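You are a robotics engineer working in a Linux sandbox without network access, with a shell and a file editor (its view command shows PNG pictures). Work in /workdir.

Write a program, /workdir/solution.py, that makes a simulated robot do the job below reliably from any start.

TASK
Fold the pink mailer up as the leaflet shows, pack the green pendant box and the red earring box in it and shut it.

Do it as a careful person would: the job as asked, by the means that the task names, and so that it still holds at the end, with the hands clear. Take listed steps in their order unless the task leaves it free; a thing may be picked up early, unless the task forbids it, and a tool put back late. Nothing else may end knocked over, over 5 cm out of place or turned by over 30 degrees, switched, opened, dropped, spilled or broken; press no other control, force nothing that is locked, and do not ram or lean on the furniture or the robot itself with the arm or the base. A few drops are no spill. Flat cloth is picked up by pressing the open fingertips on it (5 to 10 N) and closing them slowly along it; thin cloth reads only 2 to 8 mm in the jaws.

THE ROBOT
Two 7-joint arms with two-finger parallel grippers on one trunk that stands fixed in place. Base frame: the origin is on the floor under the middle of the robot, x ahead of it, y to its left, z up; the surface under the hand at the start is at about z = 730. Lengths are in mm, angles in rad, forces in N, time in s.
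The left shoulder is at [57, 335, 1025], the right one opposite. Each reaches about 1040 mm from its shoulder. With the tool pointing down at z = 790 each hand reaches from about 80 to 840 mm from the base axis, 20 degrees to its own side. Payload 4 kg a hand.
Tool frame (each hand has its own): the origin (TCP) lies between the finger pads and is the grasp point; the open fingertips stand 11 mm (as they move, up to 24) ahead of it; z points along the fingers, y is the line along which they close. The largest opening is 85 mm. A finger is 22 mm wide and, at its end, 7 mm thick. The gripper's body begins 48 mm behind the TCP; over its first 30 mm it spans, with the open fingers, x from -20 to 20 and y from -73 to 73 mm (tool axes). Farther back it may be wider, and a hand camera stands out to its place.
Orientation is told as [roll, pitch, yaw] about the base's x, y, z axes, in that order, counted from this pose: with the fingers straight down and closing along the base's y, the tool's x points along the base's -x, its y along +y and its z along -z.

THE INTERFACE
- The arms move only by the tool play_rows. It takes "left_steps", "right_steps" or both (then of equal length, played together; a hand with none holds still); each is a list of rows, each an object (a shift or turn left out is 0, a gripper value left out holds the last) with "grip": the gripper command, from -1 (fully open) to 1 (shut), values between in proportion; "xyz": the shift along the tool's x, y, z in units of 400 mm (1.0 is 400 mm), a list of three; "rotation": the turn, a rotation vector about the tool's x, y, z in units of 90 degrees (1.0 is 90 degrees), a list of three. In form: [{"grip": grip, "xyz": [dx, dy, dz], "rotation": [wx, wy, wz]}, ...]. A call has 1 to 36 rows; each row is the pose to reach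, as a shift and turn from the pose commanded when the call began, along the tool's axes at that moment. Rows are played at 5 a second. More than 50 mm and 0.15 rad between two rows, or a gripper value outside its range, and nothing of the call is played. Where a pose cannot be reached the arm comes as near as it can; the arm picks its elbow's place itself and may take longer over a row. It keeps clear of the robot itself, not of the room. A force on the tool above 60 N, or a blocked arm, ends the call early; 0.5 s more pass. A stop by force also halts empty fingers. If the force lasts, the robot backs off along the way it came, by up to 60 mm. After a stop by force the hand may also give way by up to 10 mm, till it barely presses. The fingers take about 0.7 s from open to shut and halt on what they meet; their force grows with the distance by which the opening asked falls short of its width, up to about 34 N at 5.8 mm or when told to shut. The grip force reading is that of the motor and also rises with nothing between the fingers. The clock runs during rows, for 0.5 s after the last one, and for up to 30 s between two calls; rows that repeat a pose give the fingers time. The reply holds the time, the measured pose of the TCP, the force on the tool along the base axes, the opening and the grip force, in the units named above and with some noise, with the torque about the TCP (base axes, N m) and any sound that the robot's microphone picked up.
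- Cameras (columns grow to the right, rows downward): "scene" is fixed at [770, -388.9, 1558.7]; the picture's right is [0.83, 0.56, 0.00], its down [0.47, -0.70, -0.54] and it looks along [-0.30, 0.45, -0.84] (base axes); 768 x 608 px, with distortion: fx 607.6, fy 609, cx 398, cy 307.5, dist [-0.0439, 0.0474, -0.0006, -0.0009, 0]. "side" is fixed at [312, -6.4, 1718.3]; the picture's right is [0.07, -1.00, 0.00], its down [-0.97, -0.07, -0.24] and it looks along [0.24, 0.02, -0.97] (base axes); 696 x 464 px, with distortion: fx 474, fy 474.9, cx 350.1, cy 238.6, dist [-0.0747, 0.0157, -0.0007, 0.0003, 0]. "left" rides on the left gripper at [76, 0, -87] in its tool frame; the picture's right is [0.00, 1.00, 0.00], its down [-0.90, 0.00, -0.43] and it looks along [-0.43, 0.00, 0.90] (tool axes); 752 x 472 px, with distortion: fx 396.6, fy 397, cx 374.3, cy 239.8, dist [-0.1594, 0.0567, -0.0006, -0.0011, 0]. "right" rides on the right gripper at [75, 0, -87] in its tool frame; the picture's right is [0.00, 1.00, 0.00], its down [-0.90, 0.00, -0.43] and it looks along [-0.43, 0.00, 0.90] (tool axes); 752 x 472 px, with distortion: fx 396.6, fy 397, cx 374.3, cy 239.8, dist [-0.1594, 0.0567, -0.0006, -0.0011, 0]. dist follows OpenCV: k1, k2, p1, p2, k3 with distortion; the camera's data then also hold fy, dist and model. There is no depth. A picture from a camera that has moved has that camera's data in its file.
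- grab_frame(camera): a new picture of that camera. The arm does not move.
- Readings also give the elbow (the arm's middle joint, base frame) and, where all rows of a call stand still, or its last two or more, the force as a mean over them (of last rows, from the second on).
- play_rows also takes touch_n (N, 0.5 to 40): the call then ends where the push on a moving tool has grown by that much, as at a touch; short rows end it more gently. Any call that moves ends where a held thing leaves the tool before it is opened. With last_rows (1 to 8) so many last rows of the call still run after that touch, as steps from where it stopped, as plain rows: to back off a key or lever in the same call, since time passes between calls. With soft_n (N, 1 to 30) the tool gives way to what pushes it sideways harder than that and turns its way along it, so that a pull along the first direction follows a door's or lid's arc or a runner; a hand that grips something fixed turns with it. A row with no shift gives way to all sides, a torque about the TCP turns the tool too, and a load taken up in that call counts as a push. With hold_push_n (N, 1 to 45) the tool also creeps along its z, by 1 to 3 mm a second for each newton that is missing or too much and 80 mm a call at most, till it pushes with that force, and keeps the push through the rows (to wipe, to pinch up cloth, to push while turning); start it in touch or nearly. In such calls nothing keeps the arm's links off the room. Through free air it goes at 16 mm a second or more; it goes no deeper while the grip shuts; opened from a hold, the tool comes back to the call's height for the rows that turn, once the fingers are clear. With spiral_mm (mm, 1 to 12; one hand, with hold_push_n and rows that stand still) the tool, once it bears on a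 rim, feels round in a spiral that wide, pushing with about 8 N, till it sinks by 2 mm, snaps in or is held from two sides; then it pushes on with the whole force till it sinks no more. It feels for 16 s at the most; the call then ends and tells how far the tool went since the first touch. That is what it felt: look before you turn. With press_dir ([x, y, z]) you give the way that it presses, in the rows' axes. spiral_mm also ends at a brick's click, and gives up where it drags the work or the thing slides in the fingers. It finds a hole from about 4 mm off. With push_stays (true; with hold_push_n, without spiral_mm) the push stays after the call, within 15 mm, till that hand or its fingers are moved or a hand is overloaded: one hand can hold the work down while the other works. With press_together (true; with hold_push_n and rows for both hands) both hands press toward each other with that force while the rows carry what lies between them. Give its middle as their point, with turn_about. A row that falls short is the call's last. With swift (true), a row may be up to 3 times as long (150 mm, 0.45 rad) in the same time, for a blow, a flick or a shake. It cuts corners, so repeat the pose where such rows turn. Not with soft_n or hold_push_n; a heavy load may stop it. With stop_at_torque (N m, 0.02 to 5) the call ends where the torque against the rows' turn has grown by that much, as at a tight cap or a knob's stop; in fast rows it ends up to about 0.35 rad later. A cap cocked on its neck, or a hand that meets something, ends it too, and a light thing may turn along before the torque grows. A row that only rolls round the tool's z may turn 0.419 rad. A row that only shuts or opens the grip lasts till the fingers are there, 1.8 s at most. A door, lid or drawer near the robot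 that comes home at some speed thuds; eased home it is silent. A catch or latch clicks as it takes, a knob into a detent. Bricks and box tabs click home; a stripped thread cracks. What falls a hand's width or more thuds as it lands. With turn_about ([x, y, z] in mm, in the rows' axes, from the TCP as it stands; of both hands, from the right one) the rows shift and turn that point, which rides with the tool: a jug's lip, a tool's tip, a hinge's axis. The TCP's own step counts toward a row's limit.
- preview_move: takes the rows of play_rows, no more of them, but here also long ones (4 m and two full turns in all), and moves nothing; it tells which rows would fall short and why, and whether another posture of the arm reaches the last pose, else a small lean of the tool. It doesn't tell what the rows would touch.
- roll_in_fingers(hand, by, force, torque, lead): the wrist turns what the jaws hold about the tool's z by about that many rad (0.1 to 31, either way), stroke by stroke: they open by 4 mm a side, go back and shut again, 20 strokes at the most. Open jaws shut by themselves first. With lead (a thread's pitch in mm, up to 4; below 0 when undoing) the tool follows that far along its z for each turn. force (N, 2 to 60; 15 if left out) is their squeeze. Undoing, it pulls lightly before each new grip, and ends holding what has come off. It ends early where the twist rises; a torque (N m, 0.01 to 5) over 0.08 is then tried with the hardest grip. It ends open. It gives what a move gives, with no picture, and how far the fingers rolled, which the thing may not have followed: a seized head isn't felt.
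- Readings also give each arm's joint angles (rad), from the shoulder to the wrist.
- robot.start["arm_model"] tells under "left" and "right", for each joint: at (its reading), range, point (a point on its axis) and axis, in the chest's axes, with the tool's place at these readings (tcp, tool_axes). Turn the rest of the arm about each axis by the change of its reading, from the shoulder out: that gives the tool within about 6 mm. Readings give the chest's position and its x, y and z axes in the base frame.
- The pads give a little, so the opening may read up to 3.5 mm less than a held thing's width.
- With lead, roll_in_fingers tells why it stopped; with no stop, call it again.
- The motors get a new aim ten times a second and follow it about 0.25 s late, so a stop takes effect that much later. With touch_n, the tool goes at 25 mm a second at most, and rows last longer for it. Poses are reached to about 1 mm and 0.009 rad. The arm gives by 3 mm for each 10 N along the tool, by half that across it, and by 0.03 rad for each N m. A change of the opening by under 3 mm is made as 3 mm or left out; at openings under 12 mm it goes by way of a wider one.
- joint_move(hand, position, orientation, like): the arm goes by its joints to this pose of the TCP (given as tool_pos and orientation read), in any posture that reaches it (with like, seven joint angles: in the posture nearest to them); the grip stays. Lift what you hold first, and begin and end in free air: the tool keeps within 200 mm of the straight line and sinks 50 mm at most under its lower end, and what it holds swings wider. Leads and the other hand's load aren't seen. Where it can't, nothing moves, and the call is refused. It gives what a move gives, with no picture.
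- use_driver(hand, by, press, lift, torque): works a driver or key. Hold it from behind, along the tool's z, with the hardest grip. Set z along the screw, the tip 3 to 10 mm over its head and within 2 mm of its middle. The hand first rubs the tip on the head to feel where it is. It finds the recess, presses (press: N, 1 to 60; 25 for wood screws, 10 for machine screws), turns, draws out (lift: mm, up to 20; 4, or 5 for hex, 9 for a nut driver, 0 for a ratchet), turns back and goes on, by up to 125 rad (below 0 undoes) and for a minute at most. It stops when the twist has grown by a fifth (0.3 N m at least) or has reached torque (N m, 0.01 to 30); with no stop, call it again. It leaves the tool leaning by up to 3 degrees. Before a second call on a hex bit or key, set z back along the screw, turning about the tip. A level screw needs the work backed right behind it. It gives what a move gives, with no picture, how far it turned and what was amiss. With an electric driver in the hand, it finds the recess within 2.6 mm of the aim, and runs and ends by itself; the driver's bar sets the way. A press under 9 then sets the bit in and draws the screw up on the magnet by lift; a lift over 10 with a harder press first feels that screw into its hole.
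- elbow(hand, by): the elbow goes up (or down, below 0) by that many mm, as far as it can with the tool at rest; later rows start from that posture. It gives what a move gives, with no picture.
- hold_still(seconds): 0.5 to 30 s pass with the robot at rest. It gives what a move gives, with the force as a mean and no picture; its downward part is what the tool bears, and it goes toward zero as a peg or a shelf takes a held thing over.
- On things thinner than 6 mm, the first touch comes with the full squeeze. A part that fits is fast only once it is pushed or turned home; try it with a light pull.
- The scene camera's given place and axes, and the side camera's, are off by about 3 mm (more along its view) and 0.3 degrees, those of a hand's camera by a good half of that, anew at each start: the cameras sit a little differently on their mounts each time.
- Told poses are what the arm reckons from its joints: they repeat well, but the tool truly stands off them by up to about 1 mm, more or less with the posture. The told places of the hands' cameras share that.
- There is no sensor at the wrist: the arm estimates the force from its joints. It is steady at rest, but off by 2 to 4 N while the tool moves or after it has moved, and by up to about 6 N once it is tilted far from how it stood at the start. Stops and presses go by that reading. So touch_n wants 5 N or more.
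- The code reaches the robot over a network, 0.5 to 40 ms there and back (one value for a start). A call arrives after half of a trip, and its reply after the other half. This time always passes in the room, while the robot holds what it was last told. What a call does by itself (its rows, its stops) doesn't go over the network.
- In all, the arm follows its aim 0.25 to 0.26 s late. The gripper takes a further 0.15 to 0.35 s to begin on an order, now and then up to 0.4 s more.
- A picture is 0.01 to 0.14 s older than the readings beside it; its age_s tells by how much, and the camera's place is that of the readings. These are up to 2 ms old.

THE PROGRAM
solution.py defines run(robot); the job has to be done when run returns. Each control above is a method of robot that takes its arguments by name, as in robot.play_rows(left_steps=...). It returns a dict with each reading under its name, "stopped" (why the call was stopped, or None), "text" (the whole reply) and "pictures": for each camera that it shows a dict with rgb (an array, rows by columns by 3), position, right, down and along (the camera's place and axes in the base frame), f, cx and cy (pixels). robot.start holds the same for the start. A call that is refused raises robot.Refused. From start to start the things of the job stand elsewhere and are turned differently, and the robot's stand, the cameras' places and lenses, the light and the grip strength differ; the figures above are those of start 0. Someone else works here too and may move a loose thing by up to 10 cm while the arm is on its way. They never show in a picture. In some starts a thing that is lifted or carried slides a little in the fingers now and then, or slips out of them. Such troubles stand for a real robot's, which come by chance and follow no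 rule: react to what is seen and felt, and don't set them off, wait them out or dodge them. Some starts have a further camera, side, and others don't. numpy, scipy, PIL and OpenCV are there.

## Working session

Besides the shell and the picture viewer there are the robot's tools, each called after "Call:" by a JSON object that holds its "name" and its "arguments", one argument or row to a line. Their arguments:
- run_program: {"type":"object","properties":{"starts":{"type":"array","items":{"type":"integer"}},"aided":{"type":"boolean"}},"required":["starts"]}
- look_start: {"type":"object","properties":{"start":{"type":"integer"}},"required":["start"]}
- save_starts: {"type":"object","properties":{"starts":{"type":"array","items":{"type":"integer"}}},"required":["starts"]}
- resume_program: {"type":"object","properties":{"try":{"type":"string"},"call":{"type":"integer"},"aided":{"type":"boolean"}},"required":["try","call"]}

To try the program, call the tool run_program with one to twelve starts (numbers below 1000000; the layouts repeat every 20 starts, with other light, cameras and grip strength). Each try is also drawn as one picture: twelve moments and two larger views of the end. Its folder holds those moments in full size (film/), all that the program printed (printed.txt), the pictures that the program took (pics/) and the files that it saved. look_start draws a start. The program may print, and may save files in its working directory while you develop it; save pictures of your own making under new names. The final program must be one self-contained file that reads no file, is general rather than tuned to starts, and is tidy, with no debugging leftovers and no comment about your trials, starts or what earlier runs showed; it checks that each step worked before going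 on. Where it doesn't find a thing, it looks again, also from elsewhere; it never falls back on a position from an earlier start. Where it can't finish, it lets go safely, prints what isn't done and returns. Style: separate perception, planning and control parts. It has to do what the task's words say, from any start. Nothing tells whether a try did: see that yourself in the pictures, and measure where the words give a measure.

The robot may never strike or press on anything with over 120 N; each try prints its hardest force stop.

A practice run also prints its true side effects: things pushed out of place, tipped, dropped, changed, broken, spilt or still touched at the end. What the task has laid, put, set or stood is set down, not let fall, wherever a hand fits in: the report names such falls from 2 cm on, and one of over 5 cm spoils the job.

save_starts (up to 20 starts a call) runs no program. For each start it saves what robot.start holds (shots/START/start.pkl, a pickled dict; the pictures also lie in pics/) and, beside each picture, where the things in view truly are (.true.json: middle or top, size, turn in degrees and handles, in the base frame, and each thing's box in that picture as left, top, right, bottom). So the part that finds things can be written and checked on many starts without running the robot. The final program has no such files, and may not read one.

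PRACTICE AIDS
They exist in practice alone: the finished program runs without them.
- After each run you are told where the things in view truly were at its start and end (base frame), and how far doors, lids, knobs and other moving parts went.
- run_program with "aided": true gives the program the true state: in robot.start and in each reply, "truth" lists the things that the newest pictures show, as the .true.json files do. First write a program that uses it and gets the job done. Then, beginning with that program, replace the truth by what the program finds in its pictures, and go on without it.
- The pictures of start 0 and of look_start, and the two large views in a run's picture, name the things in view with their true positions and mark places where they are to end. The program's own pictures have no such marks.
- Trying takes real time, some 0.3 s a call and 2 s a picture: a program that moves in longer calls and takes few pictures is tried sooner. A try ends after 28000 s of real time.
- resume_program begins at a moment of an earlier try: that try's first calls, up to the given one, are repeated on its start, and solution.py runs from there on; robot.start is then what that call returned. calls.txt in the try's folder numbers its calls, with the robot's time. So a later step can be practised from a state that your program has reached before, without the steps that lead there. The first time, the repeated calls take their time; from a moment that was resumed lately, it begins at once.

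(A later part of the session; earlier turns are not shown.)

Call:
{"name": "run_program", "arguments": {
  "starts": [243,80,82,83,86,88,91,92,93,94,95,97],
  "aided": true
}}

```text
start 243: the program ran to its end; ended at 738 s after 380 calls; force stops 0; side effects: none; picture: runs/066_start243/film.png
truly, at the start (base frame, mm): pink mailer middle [339.0, 101.0, 731.0], turned -75.0 degrees; green pendant box middle [572.0, -133.0, 740.0], turned -82.0 degrees; pink mailer inside top [342.0, 102.0, 733.0], turned -75.0 degrees; red earring box middle [485.0, -147.0, 741.0], turned -80.0 degrees; folded teal t-shirt middle [415.0, -302.0, 760.0], turned -89.0 degrees; folded teal t-shirt middle [423.0, -298.0, 740.0], turned -91.0 degrees; pink mailer left lid wing middle [479.0, 239.0, 731.0], turned to 0.0 degrees (shut 90.0, open 0.0); pink mailer left back ear middle [394.0, 224.0, 731.0], turned to 0.0 degrees (shut 90.0, open 0.0); pink mailer lid middle [504.0, 146.0, 731.0], turned to -0.0 degrees (shut 90.0, open 0.0); pink mailer right inner wall middle [387.0, -79.0, 731.0], turned to 0.0 degrees (shut 90.0, open 0.0); pink mailer tuck flap middle [582.0, 167.0, 731.0], turned to -0.0 degrees (shut 90.0, open 0.0); pink mailer back wall middle [422.0, 124.0, 731.0], turned to -0.0 degrees (shut 90.0, open 0.0); pink mailer right wall top middle [378.0, -45.0, 731.0], turned to 0.0 degrees (shut 90.0, open 0.0); pink mailer left outer wall middle [308.0, 213.0, 731.0], turned to -0.0 degrees (shut 90.0, open 0.0); pink mailer left wall top middle [299.0, 248.0, 731.0], turned to 0.0 degrees (shut 90.0, open 0.0); pink mailer right back ear middle [448.0, 23.0, 731.0], turned to 0.0 degrees (shut 90.0, open 0.0)
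truly, at the end (base frame, mm): pink mailer middle [403.0, 75.0, 731.0], turned -91.0 degrees; green pendant box middle [404.0, 111.0, 743.0], turned -91.0 degrees; pink mailer inside top [407.0, 75.0, 733.0], turned -91.0 degrees; red earring box middle [402.0, 39.0, 744.0], turned -93.0 degrees; pink mailer right wall top middle [401.0, -5.0, 796.0], turned to 92.9 degrees (shut 90.0, open 0.0); pink mailer left wall top middle [405.0, 155.0, 796.0], turned to 92.8 degrees (shut 90.0, open 0.0); pink mailer right outer wall middle [401.0, -8.0, 764.0], turned to 89.6 degrees (shut 90.0, open 0.0); pink mailer right inner wall middle [401.0, -1.0, 764.0], turned to 86.4 degrees (shut 90.0, open 0.0); pink mailer right lid wing middle [402.0, 4.0, 770.0], turned to 92.3 degrees (shut 90.0, open 0.0); pink mailer right front ear middle [370.0, -4.0, 763.0], turned to 89.5 degrees (shut 90.0, open 0.0); pink mailer right back ear middle [430.0, -6.0, 762.0], turned to 89.5 degrees (shut 90.0, open 0.0); pink mailer left front ear middle [374.0, 156.0, 763.0], turned to 89.5 degrees (shut 90.0, open 0.0); pink mailer left outer wall middle [405.0, 159.0, 764.0], turned to 89.6 degrees (shut 90.0, open 0.0); pink mailer left inner wall middle [405.0, 151.0, 764.0], turned to 86.6 degrees (shut 90.0, open 0.0); pink mailer left lid wing middle [406.0, 146.0, 770.0], turned to 92.1 degrees (shut 90.0, open 0.0); pink mailer left back ear middle [434.0, 154.0, 762.0], turned to 89.5 degrees (shut 90.0, open 0.0)
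truly, parts that move: pink mailer left lid wing turns from 90 (shut) to 0 (open) degrees: 0 at the start, 0 to 157.9 on the way, 92.1 at the end; pink mailer left back ear turns from 90 (shut) to 0 (open) degrees: 0 at the start, -27.9 to 152.6 on the way, 89.5 at the end; pink mailer lid turns from 90 (shut) to 0 (open) degrees: -0 at the start, -4.8 to 91.4 on the way, 91.4 at the end; pink mailer right inner wall turns from 90 (shut) to 0 (open) degrees: 0 at the start, 0 to 110.9 on the way, 86.4 at the end; pink mailer tuck flap turns from 90 (shut) to 0 (open) degrees: -0 at the start, -0 to 126.6 on the way, 88.2 at the end; pink mailer back wall turns from 90 (shut) to 0 (open) degrees: -0 at the start, -0 to 148.4 on the way, 91.1 at the end; pink mailer right wall top turns from 90 (shut) to 0 (open) degrees: 0 at the start, -5.1 to 99.7 on the way, 92.9 at the end; pink mailer left outer wall turns from 90 (shut) to 0 (open) degrees: -0 at the start, -0.2 to 90.4 on the way, 89.6 at the end
Done #378 t738
back=91 flap=88 front=89 LBE=90 LFE=90 LI=87 LO=90 LS=93 LW=92 lid=91 RBE=90 RFE=90 RI=86 RO=90 RS=93 RW=92 -75,403,-1

start 80: the program ran to its end; ended at 729 s after 352 calls; force stops 0; side effects: none; picture: runs/066_start80/film.png
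truly, at the start (base frame, mm): pink mailer middle [476.0, 122.0, 731.0], turned -133.0 degrees; green pendant box middle [685.0, -174.0, 740.0], turned -107.0 degrees; pink mailer inside top [479.0, 119.0, 733.0], turned -133.0 degrees; red earring box middle [548.0, -150.0, 741.0], turned -92.0 degrees; pink mailer left front ear middle [486.0, 256.0, 731.0], turned to -0.0 degrees (shut 90.0, open 0.0); pink mailer left wall top middle [581.0, 232.0, 731.0], turned to 0.0 degrees (shut 90.0, open 0.0); pink mailer left inner wall middle [605.0, 258.0, 731.0], turned to 0.0 degrees (shut 90.0, open 0.0); pink mailer left outer wall middle [556.0, 206.0, 731.0], turned to -0.0 degrees (shut 90.0, open 0.0); pink mailer front wall middle [414.0, 181.0, 731.0], turned to 0.0 degrees (shut 90.0, open 0.0); pink mailer left back ear middle [610.0, 139.0, 731.0], turned to 0.0 degrees (shut 90.0, open 0.0); purple t-shirt middle [446.0, 485.0, 754.0], its own corners (two of the hem, then the upper outer ends) [[402.0, 507.0, 735.0], [434.0, 503.0, 736.0], [384.0, 516.0, 737.0], [477.0, 432.0, 735.0]], the middle of its top edge [453.0, 554.0, 736.0], 28% lying open; shirt tray middle [540.0, 494.0, 750.0], turned -90.0 degrees; pink mailer back wall middle [539.0, 62.0, 731.0], turned to -0.0 degrees (shut 90.0, open 0.0); blue t-shirt middle [637.0, 502.0, 757.0], its own corners (two of the hem, then the upper outer ends) [[686.0, 557.0, 769.0], [688.0, 406.0, 736.0], [542.0, 487.0, 735.0], [669.0, 576.0, 761.0]], the middle of its top edge [683.0, 568.0, 736.0], 25% lying open; pink mailer left lid wing middle [667.0, 74.0, 731.0], turned to 0.0 degrees (shut 90.0, open 0.0); folded teal t-shirt middle [515.0, -301.0, 760.0], turned -89.0 degrees
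truly, at the end (base frame, mm): pink mailer middle [405.0, 68.0, 731.0], turned -91.0 degrees; green pendant box middle [409.0, 103.0, 743.0], turned -90.0 degrees; pink mailer inside top [409.0, 67.0, 733.0], turned -91.0 degrees; red earring box middle [409.0, 30.0, 744.0], turned -2.0 degrees; pink mailer right wall top middle [404.0, -13.0, 796.0], turned to 93.0 degrees (shut 90.0, open 0.0); pink mailer left wall top middle [407.0, 148.0, 796.0], turned to 92.8 degrees (shut 90.0, open 0.0); pink mailer right outer wall middle [404.0, -16.0, 764.0], turned to 89.6 degrees (shut 90.0, open 0.0); pink mailer right lid wing middle [405.0, -4.0, 770.0], turned to 92.0 degrees (shut 90.0, open 0.0); pink mailer right inner wall middle [404.0, -9.0, 764.0], turned to 86.4 degrees (shut 90.0, open 0.0); pink mailer right front ear middle [373.0, -12.0, 763.0], turned to 89.5 degrees (shut 90.0, open 0.0); pink mailer right back ear middle [433.0, -13.0, 762.0], turned to 89.5 degrees (shut 90.0, open 0.0); pink mailer left front ear middle [376.0, 148.0, 763.0], turned to 89.5 degrees (shut 90.0, open 0.0); pink mailer left outer wall middle [407.0, 151.0, 764.0], turned to 89.6 degrees (shut 90.0, open 0.0); pink mailer left inner wall middle [407.0, 144.0, 764.0], turned to 86.6 degrees (shut 90.0, open 0.0); pink mailer left lid wing middle [408.0, 138.0, 770.0], turned to 94.6 degrees (shut 90.0, open 0.0); pink mailer left back ear middle [436.0, 147.0, 762.0], turned to 89.5 degrees (shut 90.0, open 0.0)
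truly, parts that move: pink mailer left front ear turns from 90 (shut) to 0 (open) degrees: -0 at the start, -34.9 to 157.3 on the way, 89.5 at the end; pink mailer left wall top turns from 90 (shut) to 0 (open) degrees: 0 at the start, -2.7 to 98 on the way, 92.8 at the end; pink mailer left inner wall turns from 90 (shut) to 0 (open) degrees: 0 at the start, 0 to 108.7 on the way, 86.6 at the end; pink mailer left outer wall turns from 90 (shut) to 0 (open) degrees: -0 at the start, -0.1 to 90.4 on the way, 89.6 at the end; pink mailer front wall turns from 90 (shut) to 0 (open) degrees: 0 at the start, 0 to 150.4 on the way, 89.2 at the end; pink mailer left back ear turns from 90 (shut) to 0 (open) degrees: 0 at the start, -26.4 to 151.5 on the way, 89.5 at the end; pink mailer back wall turns from 90 (shut) to 0 (open) degrees: -0 at the start, -0 to 147.5 on the way, 91.2 at the end; pink mailer left lid wing turns from 90 (shut) to 0 (open) degrees: 0 at the start, 0 to 162.2 on the way, 94.6 at the end
Done #350 t728
back=91 flap=88 front=89 LBE=90 LFE=90 LI=87 LO=90 LS=93 LW=95 lid=91 RBE=90 RFE=90 RI=86 RO=90 RS=93 RW=92 -68,405,-1

start 82: the program ran to its end; ended at 771 s after 387 calls; force stops 0; side effects: none; picture: runs/066_start82/film.png
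truly, at the start (base frame, mm): pink mailer middle [532.0, 44.0, 731.0], turned -85.0 degrees; green pendant box middle [741.0, -229.0, 740.0], turned -79.0 degrees; pink mailer inside top [536.0, 45.0, 733.0], turned -85.0 degrees; red earring box middle [641.0, -183.0, 741.0], turned -93.0 degrees; yellow duster middle [470.0, -638.0, 742.0], its own corners [[571.0, -592.0, 739.0], [543.0, -659.0, 737.0], [386.0, -707.0, 731.0], [372.0, -571.0, 731.0]], 40% lying open; pink mailer left front ear middle [438.0, 140.0, 731.0], turned to -0.0 degrees (shut 90.0, open 0.0); pink mailer front wall middle [446.0, 37.0, 731.0], turned to 0.0 degrees (shut 90.0, open 0.0); pink mailer left outer wall middle [521.0, 160.0, 731.0], turned to -0.0 degrees (shut 90.0, open 0.0); pink mailer left wall top middle [518.0, 196.0, 731.0], turned to 0.0 degrees (shut 90.0, open 0.0); pink mailer left inner wall middle [515.0, 231.0, 731.0], turned to 0.0 degrees (shut 90.0, open 0.0); pink mailer left back ear middle [607.0, 155.0, 731.0], turned to 0.0 degrees (shut 90.0, open 0.0); pink mailer right front ear middle [456.0, -66.0, 731.0], turned to -0.0 degrees (shut 90.0, open 0.0); pink mailer back wall middle [618.0, 52.0, 731.0], turned to -0.0 degrees (shut 90.0, open 0.0); pink mailer right outer wall middle [542.0, -71.0, 731.0], turned to -0.0 degrees (shut 90.0, open 0.0); pink mailer right wall top middle [545.0, -107.0, 731.0], turned to 0.0 degrees (shut 90.0, open 0.0); pink mailer right back ear middle [626.0, -51.0, 731.0], turned to 0.0 degrees (shut 90.0, open 0.0)
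truly, at the end (base frame, mm): pink mailer middle [425.0, 37.0, 731.0], turned -91.0 degrees; green pendant box middle [426.0, 73.0, 743.0], turned -90.0 degrees; pink mailer inside top [429.0, 37.0, 733.0], turned -91.0 degrees; red earring box middle [427.0, 1.0, 744.0], turned -91.0 degrees; pink mailer right wall top middle [423.0, -43.0, 796.0], turned to 93.1 degrees (shut 90.0, open 0.0); pink mailer right outer wall middle [423.0, -47.0, 764.0], turned to 89.6 degrees (shut 90.0, open 0.0); pink mailer left wall top middle [426.0, 117.0, 796.0], turned to 92.5 degrees (shut 90.0, open 0.0); pink mailer right inner wall middle [423.0, -39.0, 764.0], turned to 86.3 degrees (shut 90.0, open 0.0); pink mailer right lid wing middle [425.0, -34.0, 770.0], turned to 92.3 degrees (shut 90.0, open 0.0); pink mailer right front ear middle [393.0, -43.0, 763.0], turned to 89.5 degrees (shut 90.0, open 0.0); pink mailer right back ear middle [453.0, -44.0, 762.0], turned to 89.5 degrees (shut 90.0, open 0.0); pink mailer left front ear middle [396.0, 118.0, 763.0], turned to 89.5 degrees (shut 90.0, open 0.0); pink mailer left outer wall middle [426.0, 121.0, 764.0], turned to 89.6 degrees (shut 90.0, open 0.0); pink mailer left inner wall middle [426.0, 113.0, 764.0], turned to 86.9 degrees (shut 90.0, open 0.0); pink mailer left lid wing middle [427.0, 108.0, 770.0], turned to 92.2 degrees (shut 90.0, open 0.0); pink mailer left back ear middle [456.0, 117.0, 762.0], turned to 89.5 degrees (shut 90.0, open 0.0)
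truly, parts that move: pink mailer left front ear turns from 90 (shut) to 0 (open) degrees: -0 at the start, -39.3 to 155.8 on the way, 89.5 at the end; pink mailer front wall turns from 90 (shut) to 0 (open) degrees: 0 at the start, 0 to 151.6 on the way, 89.2 at the end; pink mailer left outer wall turns from 90 (shut) to 0 (open) degrees: -0 at the start, -0.1 to 90.4 on the way, 89.6 at the end; pink mailer left wall top turns from 90 (shut) to 0 (open) degrees: 0 at the start, -5.3 to 96.3 on the way, 92.5 at the end; pink mailer left inner wall turns from 90 (shut) to 0 (open) degrees: 0 at the start, 0 to 110.2 on the way, 86.9 at the end; pink mailer left back ear turns from 90 (shut) to 0 (open) degrees: 0 at the start, -25.7 to 153.8 on the way, 89.5 at the end; pink mailer right front ear turns from 90 (shut) to 0 (open) degrees: -0 at the start, -39.3 to 156.7 on the way, 89.5 at the end; pink mailer back wall turns from 90 (shut) to 0 (open) degrees: -0 at the start, -0 to 147.3 on the way, 91.2 at the end
Done #385 t770
back=91 flap=88 front=89 LBE=90 LFE=90 LI=87 LO=90 LS=92 LW=92 lid=91 RBE=90 RFE=90 RI=86 RO=90 RS=93 RW=92 -37,425,-1

start 83: the program ran to its end; ended at 743 s after 383 calls; force stops 0; side effects: none; picture: runs/066_start83/film.png
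truly, at the start (base frame, mm): pink mailer middle [339.0, 102.0, 731.0], turned -75.0 degrees; green pendant box middle [572.0, -133.0, 740.0], turned -82.0 degrees; pink mailer inside top [342.0, 103.0, 733.0], turned -75.0 degrees; red earring box middle [485.0, -147.0, 741.0], turned -80.0 degrees; folded teal t-shirt middle [415.0, -301.0, 760.0], turned -89.0 degrees; folded teal t-shirt middle [423.0, -298.0, 740.0], turned -91.0 degrees; pink mailer left lid wing middle [479.0, 239.0, 731.0], turned to 0.0 degrees (shut 90.0, open 0.0); pink mailer lid middle [504.0, 146.0, 731.0], turned to -0.0 degrees (shut 90.0, open 0.0); pink mailer right inner wall middle [387.0, -79.0, 731.0], turned to 0.0 degrees (shut 90.0, open 0.0); pink mailer tuck flap middle [582.0, 167.0, 731.0], turned to -0.0 degrees (shut 90.0, open 0.0); pink mailer left back ear middle [394.0, 224.0, 731.0], turned to 0.0 degrees (shut 90.0, open 0.0); pink mailer back wall middle [422.0, 124.0, 731.0], turned to -0.0 degrees (shut 90.0, open 0.0); pink mailer right wall top middle [378.0, -45.0, 731.0], turned to 0.0 degrees (shut 90.0, open 0.0); pink mailer right lid wing middle [529.0, 54.0, 731.0], turned to 0.0 degrees (shut 90.0, open 0.0); pink mailer left outer wall middle [308.0, 214.0, 731.0], turned to -0.0 degrees (shut 90.0, open 0.0); pink mailer right outer wall middle [369.0, -10.0, 731.0], turned to -0.0 degrees (shut 90.0, open 0.0)
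truly, at the end (base frame, mm): pink mailer middle [404.0, 72.0, 731.0], turned -90.0 degrees; green pendant box middle [403.0, 108.0, 743.0], turned -89.0 degrees; pink mailer inside top [408.0, 72.0, 733.0], turned -90.0 degrees; red earring box middle [406.0, 35.0, 744.0], turned -90.0 degrees; pink mailer right wall top middle [404.0, -8.0, 796.0], turned to 93.0 degrees (shut 90.0, open 0.0); pink mailer left wall top middle [403.0, 152.0, 796.0], turned to 92.9 degrees (shut 90.0, open 0.0); pink mailer right outer wall middle [404.0, -11.0, 764.0], turned to 89.6 degrees (shut 90.0, open 0.0); pink mailer right front ear middle [374.0, -8.0, 763.0], turned to 89.5 degrees (shut 90.0, open 0.0); pink mailer right lid wing middle [405.0, 1.0, 770.0], turned to 91.4 degrees (shut 90.0, open 0.0); pink mailer right inner wall middle [404.0, -4.0, 764.0], turned to 86.4 degrees (shut 90.0, open 0.0); pink mailer right back ear middle [434.0, -8.0, 762.0], turned to 89.5 degrees (shut 90.0, open 0.0); pink mailer left front ear middle [372.0, 152.0, 763.0], turned to 89.5 degrees (shut 90.0, open 0.0); pink mailer left outer wall middle [403.0, 156.0, 764.0], turned to 89.6 degrees (shut 90.0, open 0.0); pink mailer left inner wall middle [403.0, 148.0, 764.0], turned to 86.5 degrees (shut 90.0, open 0.0); pink mailer left lid wing middle [404.0, 143.0, 770.0], turned to 93.1 degrees (shut 90.0, open 0.0); pink mailer left back ear middle [432.0, 152.0, 762.0], turned to 89.5 degrees (shut 90.0, open 0.0)
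truly, parts that move: pink mailer left lid wing turns from 90 (shut) to 0 (open) degrees: 0 at the start, 0 to 159.6 on the way, 93.1 at the end; pink mailer lid turns from 90 (shut) to 0 (open) degrees: -0 at the start, -4.3 to 91.4 on the way, 91.4 at the end; pink mailer right inner wall turns from 90 (shut) to 0 (open) degrees: 0 at the start, 0 to 109 on the way, 86.4 at the end; pink mailer tuck flap turns from 90 (shut) to 0 (open) degrees: -0 at the start, -0 to 129.5 on the way, 88.2 at the end; pink mailer left back ear turns from 90 (shut) to 0 (open) degrees: 0 at the start, -27.7 to 150.4 on the way, 89.5 at the end; pink mailer back wall turns from 90 (shut) to 0 (open) degrees: -0 at the start, -0.1 to 148 on the way, 91.2 at the end; pink mailer right wall top turns from 90 (shut) to 0 (open) degrees: 0 at the start, -5.2 to 99.2 on the way, 93 at the end; pink mailer right lid wing turns from 90 (shut) to 0 (open) degrees: 0 at the start, -0.5 to 157.5 on the way, 91.4 at the end
Done #381 t743
back=91 flap=88 front=89 LBE=90 LFE=90 LI=86 LO=90 LS=93 LW=93 lid=91 RBE=90 RFE=90 RI=86 RO=90 RS=93 RW=91 -72,404,0

start 86: the program ran to its end; ended at 735 s after 376 calls; force stops 0; side effects: none; picture: runs/066_start86/film.png
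truly, at the start (base frame, mm): pink mailer middle [354.0, -13.0, 731.0], turned -100.0 degrees; green pendant box middle [598.0, -216.0, 740.0], turned -80.0 degrees; pink mailer inside top [358.0, -14.0, 733.0], turned -100.0 degrees; red earring box middle [469.0, -209.0, 741.0], turned -90.0 degrees; folded teal t-shirt middle [415.0, -351.0, 760.0], turned -89.0 degrees; folded teal t-shirt middle [423.0, -348.0, 740.0], turned -91.0 degrees; pink mailer left lid wing middle [540.0, 51.0, 731.0], turned to 0.0 degrees (shut 90.0, open 0.0); pink mailer left back ear middle [456.0, 74.0, 731.0], turned to 0.0 degrees (shut 90.0, open 0.0); pink mailer left inner wall middle [387.0, 171.0, 731.0], turned to 0.0 degrees (shut 90.0, open 0.0); pink mailer left wall top middle [381.0, 136.0, 731.0], turned to 0.0 degrees (shut 90.0, open 0.0); pink mailer left outer wall middle [374.0, 101.0, 731.0], turned to -0.0 degrees (shut 90.0, open 0.0); pink mailer lid middle [523.0, -43.0, 731.0], turned to -0.0 degrees (shut 90.0, open 0.0); pink mailer back wall middle [439.0, -28.0, 731.0], turned to -0.0 degrees (shut 90.0, open 0.0); mailer leaflet middle [767.0, -15.0, 863.0], turned -88.0 degrees; pink mailer right lid wing middle [506.0, -138.0, 731.0], turned to 0.0 degrees (shut 90.0, open 0.0); pink mailer tuck flap middle [602.0, -58.0, 731.0], turned to -0.0 degrees (shut 90.0, open 0.0)
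truly, at the end (base frame, mm): pink mailer middle [406.0, 31.0, 731.0], turned -91.0 degrees; green pendant box middle [407.0, 67.0, 743.0], turned -90.0 degrees; pink mailer inside top [410.0, 30.0, 733.0], turned -91.0 degrees; red earring box middle [408.0, -6.0, 744.0], turned -1.0 degrees; pink mailer right wall top middle [405.0, -50.0, 796.0], turned to 93.1 degrees (shut 90.0, open 0.0); pink mailer right outer wall middle [405.0, -53.0, 764.0], turned to 89.6 degrees (shut 90.0, open 0.0); pink mailer left wall top middle [407.0, 111.0, 796.0], turned to 92.3 degrees (shut 90.0, open 0.0); pink mailer right front ear middle [374.0, -49.0, 763.0], turned to 89.5 degrees (shut 90.0, open 0.0); pink mailer right lid wing middle [406.0, -41.0, 770.0], turned to 91.1 degrees (shut 90.0, open 0.0); pink mailer right inner wall middle [405.0, -46.0, 764.0], turned to 86.3 degrees (shut 90.0, open 0.0); pink mailer right back ear middle [434.0, -50.0, 762.0], turned to 89.5 degrees (shut 90.0, open 0.0); pink mailer left front ear middle [376.0, 111.0, 763.0], turned to 89.5 degrees (shut 90.0, open 0.0); pink mailer left outer wall middle [407.0, 114.0, 764.0], turned to 89.6 degrees (shut 90.0, open 0.0); pink mailer left inner wall middle [407.0, 107.0, 764.0], turned to 87.0 degrees (shut 90.0, open 0.0); pink mailer left lid wing middle [408.0, 101.0, 770.0], turned to 92.9 degrees (shut 90.0, open 0.0); pink mailer left back ear middle [436.0, 110.0, 762.0], turned to 89.5 degrees (shut 90.0, open 0.0)
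truly, parts that move: pink mailer left lid wing turns from 90 (shut) to 0 (open) degrees: 0 at the start, 0 to 159.5 on the way, 92.9 at the end; pink mailer left back ear turns from 90 (shut) to 0 (open) degrees: 0 at the start, -27.8 to 149.4 on the way, 89.5 at the end; pink mailer left inner wall turns from 90 (shut) to 0 (open) degrees: 0 at the start, -0.1 to 109.2 on the way, 87 at the end; pink mailer left wall top turns from 90 (shut) to 0 (open) degrees: 0 at the start, -5.5 to 94.4 on the way, 92.3 at the end; pink mailer left outer wall turns from 90 (shut) to 0 (open) degrees: -0 at the start, -0.1 to 90.4 on the way, 89.6 at the end; pink mailer lid turns from 90 (shut) to 0 (open) degrees: -0 at the start, -5.1 to 91.4 on the way, 91.4 at the end; pink mailer back wall turns from 90 (shut) to 0 (open) degrees: -0 at the start, -0 to 148.4 on the way, 91.1 at the end; pink mailer right lid wing turns from 90 (shut) to 0 (open) degrees: 0 at the start, -0.6 to 156.3 on the way, 91.1 at the end
Done #374 t735
back=91 flap=88 front=89 LBE=90 LFE=90 LI=87 LO=90 LS=92 LW=93 lid=91 RBE=90 RFE=90 RI=86 RO=90 RS=93 RW=91 -31,406,-1

start 88: the program ran to its end; ended at 675 s after 329 calls; force stops 0; side effects: none; picture: runs/066_start88/film.png
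truly, at the start (base frame, mm): pink mailer middle [495.0, 283.0, 731.0], turned -97.0 degrees; green pendant box middle [681.0, -1.0, 740.0], turned -87.0 degrees; pink mailer inside top [499.0, 283.0, 733.0], turned -97.0 degrees; red earring box middle [580.0, 17.0, 741.0], turned -99.0 degrees; pink mailer left inner wall middle [517.0, 469.0, 731.0], turned to 0.0 degrees (shut 90.0, open 0.0); purple t-shirt middle [446.0, 635.0, 754.0], its own corners (two of the hem, then the upper outer ends) [[402.0, 657.0, 735.0], [434.0, 653.0, 736.0], [384.0, 666.0, 737.0], [476.0, 582.0, 735.0]], the middle of its top edge [453.0, 704.0, 736.0], 28% lying open; shirt tray middle [540.0, 644.0, 750.0], turned -90.0 degrees; pink mailer left wall top middle [513.0, 434.0, 731.0], turned to 0.0 degrees (shut 90.0, open 0.0); blue t-shirt middle [637.0, 652.0, 757.0], its own corners (two of the hem, then the upper outer ends) [[686.0, 707.0, 769.0], [688.0, 556.0, 736.0], [542.0, 637.0, 735.0], [669.0, 726.0, 761.0]], the middle of its top edge [683.0, 718.0, 736.0], 25% lying open; pink mailer left outer wall middle [509.0, 398.0, 731.0], turned to -0.0 degrees (shut 90.0, open 0.0); pink mailer left back ear middle [592.0, 376.0, 731.0], turned to 0.0 degrees (shut 90.0, open 0.0); pink mailer left front ear middle [423.0, 397.0, 731.0], turned to -0.0 degrees (shut 90.0, open 0.0); yellow duster middle [420.0, -438.0, 742.0], its own corners [[521.0, -392.0, 739.0], [493.0, -459.0, 737.0], [336.0, -507.0, 731.0], [322.0, -371.0, 731.0]], 40% lying open; pink mailer left lid wing middle [676.0, 358.0, 731.0], turned to 0.0 degrees (shut 90.0, open 0.0); pink flannel middle [659.0, -423.0, 749.0], its own corners [[652.0, -442.0, 731.0], [690.0, -512.0, 731.0], [714.0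, -470.0, 749.0], [582.0, -362.0, 731.0]], 23% lying open; pink mailer back wall middle [581.0, 273.0, 731.0], turned to -0.0 degrees (shut 90.0, open 0.0)
truly, at the end (base frame, mm): pink mailer middle [419.0, 218.0, 731.0], turned -91.0 degrees; green pendant box middle [421.0, 257.0, 743.0], turned -90.0 degrees; pink mailer inside top [423.0, 218.0, 733.0], turned -91.0 degrees; red earring box middle [423.0, 184.0, 744.0], turned -1.0 degrees; pink mailer right wall top middle [419.0, 138.0, 796.0], turned to 93.0 degrees (shut 90.0, open 0.0); pink mailer right outer wall middle [419.0, 135.0, 764.0], turned to 89.6 degrees (shut 90.0, open 0.0); pink mailer left wall top middle [420.0, 298.0, 796.0], turned to 92.7 degrees (shut 90.0, open 0.0); pink mailer right inner wall middle [419.0, 142.0, 764.0], turned to 86.3 degrees (shut 90.0, open 0.0); pink mailer right lid wing middle [420.0, 148.0, 770.0], turned to 94.0 degrees (shut 90.0, open 0.0); pink mailer right front ear middle [388.0, 138.0, 763.0], turned to 89.5 degrees (shut 90.0, open 0.0); pink mailer right back ear middle [448.0, 138.0, 762.0], turned to 89.5 degrees (shut 90.0, open 0.0); pink mailer left front ear middle [390.0, 299.0, 763.0], turned to 89.5 degrees (shut 90.0, open 0.0); pink mailer left outer wall middle [420.0, 302.0, 764.0], turned to 89.6 degrees (shut 90.0, open 0.0); pink mailer left inner wall middle [420.0, 294.0, 764.0], turned to 86.7 degrees (shut 90.0, open 0.0); pink mailer left lid wing middle [422.0, 289.0, 770.0], turned to 92.2 degrees (shut 90.0, open 0.0); pink mailer left back ear middle [450.0, 298.0, 762.0], turned to 89.5 degrees (shut 90.0, open 0.0)
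truly, parts that move: pink mailer left inner wall turns from 90 (shut) to 0 (open) degrees: 0 at the start, 0 to 109.1 on the way, 86.7 at the end; pink mailer left wall top turns from 90 (shut) to 0 (open) degrees: 0 at the start, -2.8 to 94.2 on the way, 92.7 at the end; pink mailer left outer wall turns from 90 (shut) to 0 (open) degrees: -0 at the start, -0 to 90.4 on the way, 89.6 at the end; pink mailer left back ear turns from 90 (shut) to 0 (open) degrees: 0 at the start, -27.4 to 157.3 on the way, 89.5 at the end; pink mailer left front ear turns from 90 (shut) to 0 (open) degrees: -0 at the start, -43.3 to 155.9 on the way, 89.5 at the end; pink mailer left lid wing turns from 90 (shut) to 0 (open) degrees: 0 at the start, 0 to 158 on the way, 92.2 at the end; pink mailer back wall turns from 90 (shut) to 0 (open) degrees: -0 at the start, -0 to 147.9 on the way, 91.2 at the end; pink mailer right outer wall turns from 90 (shut) to 0 (open) degrees: -0 at the start, -0.1 to 90.4 on the way, 89.6 at the end
Done #327 t674
back=91 flap=88 front=89 LBE=90 LFE=90 LI=87 LO=90 LS=93 LW=92 lid=91 RBE=90 RFE=90 RI=86 RO=90 RS=93 RW=94 -218,419,-1

start 91: the program ran to its end; ended at 769 s after 402 calls; force stops 0; side effects: none; picture: runs/066_start91/film.png
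truly, at the start (base frame, mm): pink mailer middle [323.0, 48.0, 731.0], turned -70.0 degrees; green pendant box middle [593.0, -145.0, 740.0], turned -99.0 degrees; pink mailer inside top [327.0, 49.0, 733.0], turned -70.0 degrees; red earring box middle [503.0, -140.0, 741.0], turned -106.0 degrees; folded teal t-shirt middle [415.0, -301.0, 760.0], turned -89.0 degrees; folded teal t-shirt middle [423.0, -298.0, 740.0], turned -91.0 degrees; pink mailer right inner wall middle [388.0, -128.0, 731.0], turned to 0.0 degrees (shut 90.0, open 0.0); pink mailer left lid wing middle [451.0, 197.0, 731.0], turned to 0.0 degrees (shut 90.0, open 0.0); pink mailer left back ear middle [367.0, 175.0, 731.0], turned to 0.0 degrees (shut 90.0, open 0.0); pink mailer lid middle [484.0, 107.0, 731.0], turned to -0.0 degrees (shut 90.0, open 0.0); pink mailer back wall middle [404.0, 78.0, 731.0], turned to -0.0 degrees (shut 90.0, open 0.0); pink mailer right wall top middle [375.0, -95.0, 731.0], turned to 0.0 degrees (shut 90.0, open 0.0); pink mailer tuck flap middle [560.0, 135.0, 731.0], turned to -0.0 degrees (shut 90.0, open 0.0); pink mailer left outer wall middle [283.0, 157.0, 731.0], turned to -0.0 degrees (shut 90.0, open 0.0); pink mailer right lid wing middle [517.0, 17.0, 731.0], turned to 0.0 degrees (shut 90.0, open 0.0); pink mailer left wall top middle [270.0, 190.0, 731.0], turned to 0.0 degrees (shut 90.0, open 0.0)
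truly, at the end (base frame, mm): pink mailer middle [400.0, 75.0, 731.0], turned -90.0 degrees; green pendant box middle [405.0, 112.0, 743.0], turned -90.0 degrees; pink mailer inside top [404.0, 75.0, 733.0], turned -90.0 degrees; red earring box middle [403.0, 40.0, 744.0], turned -89.0 degrees; pink mailer right wall top middle [400.0, -5.0, 796.0], turned to 92.9 degrees (shut 90.0, open 0.0); pink mailer left wall top middle [400.0, 155.0, 796.0], turned to 92.3 degrees (shut 90.0, open 0.0); pink mailer right outer wall middle [400.0, -9.0, 764.0], turned to 89.6 degrees (shut 90.0, open 0.0); pink mailer right front ear middle [370.0, -5.0, 763.0], turned to 89.5 degrees (shut 90.0, open 0.0); pink mailer right lid wing middle [401.0, 3.0, 770.0], turned to 91.2 degrees (shut 90.0, open 0.0); pink mailer right inner wall middle [400.0, -2.0, 764.0], turned to 86.5 degrees (shut 90.0, open 0.0); pink mailer right back ear middle [430.0, -5.0, 762.0], turned to 89.5 degrees (shut 90.0, open 0.0); pink mailer left front ear middle [370.0, 155.0, 763.0], turned to 89.5 degrees (shut 90.0, open 0.0); pink mailer left outer wall middle [400.0, 158.0, 764.0], turned to 89.6 degrees (shut 90.0, open 0.0); pink mailer left inner wall middle [400.0, 151.0, 764.0], turned to 87.1 degrees (shut 90.0, open 0.0); pink mailer left lid wing middle [402.0, 143.0, 771.0], turned to 98.3 degrees (shut 90.0, open 0.0); pink mailer left back ear middle [430.0, 155.0, 762.0], turned to 89.5 degrees (shut 90.0, open 0.0)
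truly, parts that move: pink mailer right inner wall turns from 90 (shut) to 0 (open) degrees: 0 at the start, 0 to 108.8 on the way, 86.5 at the end; pink mailer left lid wing turns from 90 (shut) to 0 (open) degrees: 0 at the start, 0 to 169.1 on the way, 98.3 at the end; pink mailer left back ear turns from 90 (shut) to 0 (open) degrees: 0 at the start, -30.3 to 153.7 on the way, 89.5 at the end; pink mailer lid turns from 90 (shut) to 0 (open) degrees: -0 at the start, -3.7 to 91.4 on the way, 91.4 at the end; pink mailer back wall turns from 90 (shut) to 0 (open) degrees: -0 at the start, -0 to 149 on the way, 91.2 at the end; pink mailer right wall top turns from 90 (shut) to 0 (open) degrees: 0 at the start, -5.8 to 100.9 on the way, 92.9 at the end; pink mailer tuck flap turns from 90 (shut) to 0 (open) degrees: -0 at the start, -0 to 131.4 on the way, 88.2 at the end; pink mailer left outer wall turns from 90 (shut) to 0 (open) degrees: -0 at the start, -0.1 to 90.4 on the way, 89.6 at the end
Done #400 t768
back=91 flap=88 front=89 LBE=90 LFE=90 LI=87 LO=90 LS=92 LW=98 lid=91 RBE=90 RFE=90 RI=86 RO=90 RS=93 RW=91 -75,400,0

start 92: the program ran to its end; ended at 711 s after 356 calls; force stops 0; side effects: none; picture: runs/066_start92/film.png
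truly, at the start (base frame, mm): pink mailer middle [411.0, 172.0, 731.0], turned -97.0 degrees; green pendant box middle [640.0, -38.0, 740.0], turned -66.0 degrees; pink mailer inside top [415.0, 172.0, 733.0], turned -97.0 degrees; red earring box middle [519.0, -9.0, 741.0], turned -90.0 degrees; folded teal t-shirt middle [465.0, -152.0, 760.0], turned -89.0 degrees; folded teal t-shirt middle [473.0, -148.0, 740.0], turned -91.0 degrees; pink mailer left wall top middle [429.0, 323.0, 731.0], turned to 0.0 degrees (shut 90.0, open 0.0); pink mailer left outer wall middle [425.0, 288.0, 731.0], turned to -0.0 degrees (shut 90.0, open 0.0); pink mailer left inner wall middle [433.0, 358.0, 731.0], turned to 0.0 degrees (shut 90.0, open 0.0); pink mailer left back ear middle [508.0, 266.0, 731.0], turned to 0.0 degrees (shut 90.0, open 0.0); pink mailer right inner wall middle [390.0, -13.0, 731.0], turned to 0.0 degrees (shut 90.0, open 0.0); pink mailer left front ear middle [339.0, 285.0, 731.0], turned to -0.0 degrees (shut 90.0, open 0.0); pink mailer right wall top middle [394.0, 22.0, 731.0], turned to 0.0 degrees (shut 90.0, open 0.0); pink mailer back wall middle [498.0, 162.0, 731.0], turned to -0.0 degrees (shut 90.0, open 0.0); pink mailer left lid wing middle [593.0, 248.0, 731.0], turned to 0.0 degrees (shut 90.0, open 0.0); pink mailer right back ear middle [484.0, 60.0, 731.0], turned to 0.0 degrees (shut 90.0, open 0.0)
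truly, at the end (base frame, mm): pink mailer middle [419.0, 230.0, 731.0], turned -91.0 degrees; green pendant box middle [423.0, 266.0, 743.0], turned -89.0 degrees; pink mailer inside top [423.0, 230.0, 733.0], turned -91.0 degrees; red earring box middle [422.0, 197.0, 744.0], turned -2.0 degrees; pink mailer right wall top middle [418.0, 150.0, 796.0], turned to 93.6 degrees (shut 90.0, open 0.0); pink mailer right outer wall middle [418.0, 146.0, 764.0], turned to 89.6 degrees (shut 90.0, open 0.0); pink mailer left wall top middle [421.0, 310.0, 796.0], turned to 92.4 degrees (shut 90.0, open 0.0); pink mailer right inner wall middle [418.0, 154.0, 764.0], turned to 85.8 degrees (shut 90.0, open 0.0); pink mailer right lid wing middle [419.0, 160.0, 770.0], turned to 93.6 degrees (shut 90.0, open 0.0); pink mailer right front ear middle [387.0, 150.0, 763.0], turned to 89.5 degrees (shut 90.0, open 0.0); pink mailer right back ear middle [447.0, 149.0, 762.0], turned to 89.5 degrees (shut 90.0, open 0.0); pink mailer left front ear middle [390.0, 311.0, 763.0], turned to 89.5 degrees (shut 90.0, open 0.0); pink mailer left outer wall middle [421.0, 314.0, 764.0], turned to 89.6 degrees (shut 90.0, open 0.0); pink mailer left inner wall middle [421.0, 306.0, 764.0], turned to 86.9 degrees (shut 90.0, open 0.0); pink mailer left lid wing middle [422.0, 301.0, 770.0], turned to 93.3 degrees (shut 90.0, open 0.0); pink mailer left back ear middle [450.0, 310.0, 762.0], turned to 89.5 degrees (shut 90.0, open 0.0)
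truly, parts that move: pink mailer left wall top turns from 90 (shut) to 0 (open) degrees: 0 at the start, -4.5 to 94.4 on the way, 92.4 at the end; pink mailer left outer wall turns from 90 (shut) to 0 (open) degrees: -0 at the start, -0.1 to 90.4 on the way, 89.6 at the end; pink mailer left inner wall turns from 90 (shut) to 0 (open) degrees: 0 at the start, 0 to 108.7 on the way, 86.9 at the end; pink mailer left back ear turns from 90 (shut) to 0 (open) degrees: 0 at the start, -26.7 to 159.3 on the way, 89.5 at the end; pink mailer right inner wall turns from 90 (shut) to 0 (open) degrees: 0 at the start, -7.5 to 107.4 on the way, 85.8 at the end; pink mailer left front ear turns from 90 (shut) to 0 (open) degrees: -0 at the start, -40.2 to 153.1 on the way, 89.5 at the end; pink mailer right wall top turns from 90 (shut) to 0 (open) degrees: 0 at the start, -5.5 to 109.9 on the way, 93.6 at the end; pink mailer back wall turns from 90 (shut) to 0 (open) degrees: -0 at the start, -0 to 147.6 on the way, 91.1 at the end
Done #354 t711
back=91 flap=88 front=89 LBE=90 LFE=90 LI=87 LO=90 LS=92 LW=93 lid=91 RBE=90 RFE=90 RI=86 RO=90 RS=94 RW=94 -230,419,-1

start 93: the program ran to its end; ended at 720 s after 355 calls; force stops 0; side effects: none; picture: runs/066_start93/film.png
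truly, at the start (base frame, mm): pink mailer middle [385.0, 91.0, 731.0], turned -105.0 degrees; green pendant box middle [627.0, -141.0, 740.0], turned -95.0 degrees; pink mailer inside top [389.0, 90.0, 733.0], turned -105.0 degrees; red earring box middle [492.0, -140.0, 741.0], turned -72.0 degrees; folded teal t-shirt middle [465.0, -302.0, 760.0], turned -89.0 degrees; folded teal t-shirt middle [473.0, -298.0, 740.0], turned -91.0 degrees; pink mailer left back ear middle [493.0, 170.0, 731.0], turned to 0.0 degrees (shut 90.0, open 0.0); pink mailer left lid wing middle [575.0, 141.0, 731.0], turned to 0.0 degrees (shut 90.0, open 0.0); pink mailer left outer wall middle [414.0, 204.0, 731.0], turned to -0.0 degrees (shut 90.0, open 0.0); pink mailer left wall top middle [423.0, 238.0, 731.0], turned to 0.0 degrees (shut 90.0, open 0.0); pink mailer left inner wall middle [432.0, 272.0, 731.0], turned to 0.0 degrees (shut 90.0, open 0.0); pink mailer right lid wing middle [526.0, -45.0, 731.0], turned to 0.0 degrees (shut 90.0, open 0.0); pink mailer back wall middle [469.0, 69.0, 731.0], turned to -0.0 degrees (shut 90.0, open 0.0); pink mailer lid middle [551.0, 48.0, 731.0], turned to -0.0 degrees (shut 90.0, open 0.0); pink mailer left front ear middle [329.0, 213.0, 731.0], turned to -0.0 degrees (shut 90.0, open 0.0); pink mailer right back ear middle [441.0, -31.0, 731.0], turned to 0.0 degrees (shut 90.0, open 0.0)
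truly, at the end (base frame, mm): pink mailer middle [405.0, 77.0, 731.0], turned -90.0 degrees; green pendant box middle [406.0, 113.0, 743.0], turned -89.0 degrees; pink mailer inside top [409.0, 77.0, 733.0], turned -90.0 degrees; red earring box middle [405.0, 40.0, 744.0], turned 0.0 degrees; pink mailer right wall top middle [405.0, -3.0, 796.0], turned to 92.8 degrees (shut 90.0, open 0.0); pink mailer right outer wall middle [405.0, -7.0, 764.0], turned to 89.6 degrees (shut 90.0, open 0.0); pink mailer left wall top middle [405.0, 157.0, 796.0], turned to 92.9 degrees (shut 90.0, open 0.0); pink mailer right front ear middle [374.0, -3.0, 763.0], turned to 89.5 degrees (shut 90.0, open 0.0); pink mailer right lid wing middle [406.0, 6.0, 770.0], turned to 91.4 degrees (shut 90.0, open 0.0); pink mailer right inner wall middle [405.0, 1.0, 764.0], turned to 86.6 degrees (shut 90.0, open 0.0); pink mailer right back ear middle [434.0, -3.0, 762.0], turned to 89.5 degrees (shut 90.0, open 0.0); pink mailer left front ear middle [375.0, 157.0, 763.0], turned to 89.5 degrees (shut 90.0, open 0.0); pink mailer left outer wall middle [405.0, 161.0, 764.0], turned to 89.6 degrees (shut 90.0, open 0.0); pink mailer left inner wall middle [405.0, 153.0, 764.0], turned to 86.5 degrees (shut 90.0, open 0.0); pink mailer left lid wing middle [406.0, 148.0, 770.0], turned to 92.4 degrees (shut 90.0, open 0.0); pink mailer left back ear middle [435.0, 157.0, 762.0], turned to 89.5 degrees (shut 90.0, open 0.0)
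truly, parts that move: pink mailer left back ear turns from 90 (shut) to 0 (open) degrees: 0 at the start, -27.9 to 150.4 on the way, 89.5 at the end; pink mailer left lid wing turns from 90 (shut) to 0 (open) degrees: 0 at the start, 0 to 158.4 on the way, 92.4 at the end; pink mailer left outer wall turns from 90 (shut) to 0 (open) degrees: -0 at the start, -0.5 to 90.4 on the way, 89.6 at the end; pink mailer left wall top turns from 90 (shut) to 0 (open) degrees: 0 at the start, -3.8 to 100.7 on the way, 92.9 at the end; pink mailer left inner wall turns from 90 (shut) to 0 (open) degrees: 0 at the start, 0 to 108.9 on the way, 86.5 at the end; pink mailer right lid wing turns from 90 (shut) to 0 (open) degrees: 0 at the start, -0.4 to 157.1 on the way, 91.4 at the end; pink mailer back wall turns from 90 (shut) to 0 (open) degrees: -0 at the start, -0 to 148.4 on the way, 91.2 at the end; pink mailer lid turns from 90 (shut) to 0 (open) degrees: -0 at the start, -5.2 to 91.4 on the way, 91.4 at the end
Done #353 t719
back=91 flap=88 front=89 LBE=90 LFE=90 LI=86 LO=90 LS=93 LW=92 lid=91 RBE=90 RFE=90 RI=87 RO=90 RS=93 RW=91 -77,405,0

start 94: the program ran to its end; ended at 729 s after 356 calls; force stops 0; side effects: none; picture: runs/066_start94/film.png
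truly, at the start (base frame, mm): pink mailer middle [411.0, 156.0, 731.0], turned -110.0 degrees; green pendant box middle [628.0, -97.0, 740.0], turned -84.0 degrees; pink mailer inside top [415.0, 154.0, 733.0], turned -110.0 degrees; red earring box middle [542.0, -78.0, 741.0], turned -119.0 degrees; pink mailer left outer wall middle [450.0, 265.0, 731.0], turned to -0.0 degrees (shut 90.0, open 0.0); pink mailer left back ear middle [526.0, 225.0, 731.0], turned to 0.0 degrees (shut 90.0, open 0.0); pink mailer left wall top middle [462.0, 299.0, 731.0], turned to 0.0 degrees (shut 90.0, open 0.0); pink mailer left inner wall middle [474.0, 332.0, 731.0], turned to 0.0 degrees (shut 90.0, open 0.0); pink mailer back wall middle [493.0, 127.0, 731.0], turned to -0.0 degrees (shut 90.0, open 0.0); pink mailer left front ear middle [366.0, 282.0, 731.0], turned to -0.0 degrees (shut 90.0, open 0.0); folded teal t-shirt middle [465.0, -252.0, 760.0], turned -89.0 degrees; pink mailer left lid wing middle [605.0, 189.0, 731.0], turned to 0.0 degrees (shut 90.0, open 0.0); folded teal t-shirt middle [473.0, -248.0, 740.0], turned -91.0 degrees; pink mailer front wall middle [330.0, 185.0, 731.0], turned to 0.0 degrees (shut 90.0, open 0.0); pink mailer lid middle [573.0, 98.0, 731.0], turned to -0.0 degrees (shut 90.0, open 0.0); pink mailer right back ear middle [457.0, 29.0, 731.0], turned to 0.0 degrees (shut 90.0, open 0.0)
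truly, at the end (base frame, mm): pink mailer middle [395.0, 119.0, 731.0], turned -91.0 degrees; green pendant box middle [397.0, 154.0, 743.0], turned -90.0 degrees; pink mailer inside top [399.0, 119.0, 733.0], turned -91.0 degrees; red earring box middle [397.0, 83.0, 744.0], turned -1.0 degrees; pink mailer right wall top middle [393.0, 39.0, 796.0], turned to 93.1 degrees (shut 90.0, open 0.0); pink mailer left wall top middle [396.0, 199.0, 796.0], turned to 92.7 degrees (shut 90.0, open 0.0); pink mailer right outer wall middle [393.0, 36.0, 764.0], turned to 89.6 degrees (shut 90.0, open 0.0); pink mailer right back ear middle [423.0, 39.0, 762.0], turned to 89.5 degrees (shut 90.0, open 0.0); pink mailer right inner wall middle [393.0, 43.0, 764.0], turned to 86.3 degrees (shut 90.0, open 0.0); pink mailer right lid wing middle [395.0, 49.0, 770.0], turned to 93.4 degrees (shut 90.0, open 0.0); pink mailer right front ear middle [363.0, 40.0, 763.0], turned to 89.5 degrees (shut 90.0, open 0.0); pink mailer left front ear middle [366.0, 200.0, 763.0], turned to 89.5 degrees (shut 90.0, open 0.0); pink mailer left outer wall middle [396.0, 203.0, 764.0], turned to 89.6 degrees (shut 90.0, open 0.0); pink mailer left inner wall middle [396.0, 196.0, 764.0], turned to 86.6 degrees (shut 90.0, open 0.0); pink mailer left lid wing middle [397.0, 190.0, 770.0], turned to 92.7 degrees (shut 90.0, open 0.0); pink mailer left back ear middle [426.0, 199.0, 762.0], turned to 89.5 degrees (shut 90.0, open 0.0)
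truly, parts that move: pink mailer left outer wall turns from 90 (shut) to 0 (open) degrees: -0 at the start, -0 to 90.4 on the way, 89.6 at the end; pink mailer left back ear turns from 90 (shut) to 0 (open) degrees: 0 at the start, -27.8 to 151.9 on the way, 89.5 at the end; pink mailer left wall top turns from 90 (shut) to 0 (open) degrees: 0 at the start, -3.5 to 97 on the way, 92.7 at the end; pink mailer left inner wall turns from 90 (shut) to 0 (open) degrees: 0 at the start, 0 to 109.2 on the way, 86.6 at the end; pink mailer back wall turns from 90 (shut) to 0 (open) degrees: -0 at the start, -0 to 148.3 on the way, 91.2 at the end; pink mailer left front ear turns from 90 (shut) to 0 (open) degrees: -0 at the start, -40.6 to 158 on the way, 89.5 at the end; pink mailer left lid wing turns from 90 (shut) to 0 (open) degrees: 0 at the start, 0 to 158.9 on the way, 92.7 at the end; pink mailer front wall turns from 90 (shut) to 0 (open) degrees: 0 at the start, 0 to 151.9 on the way, 89.2 at the end
Done #354 t728
back=91 flap=88 front=89 LBE=90 LFE=90 LI=87 LO=90 LS=93 LW=93 lid=91 RBE=90 RFE=90 RI=86 RO=90 RS=93 RW=93 -119,395,-1

start 95: the program ran to its end; ended at 723 s after 351 calls; force stops 0; side effects: none; picture: runs/066_start95/film.png
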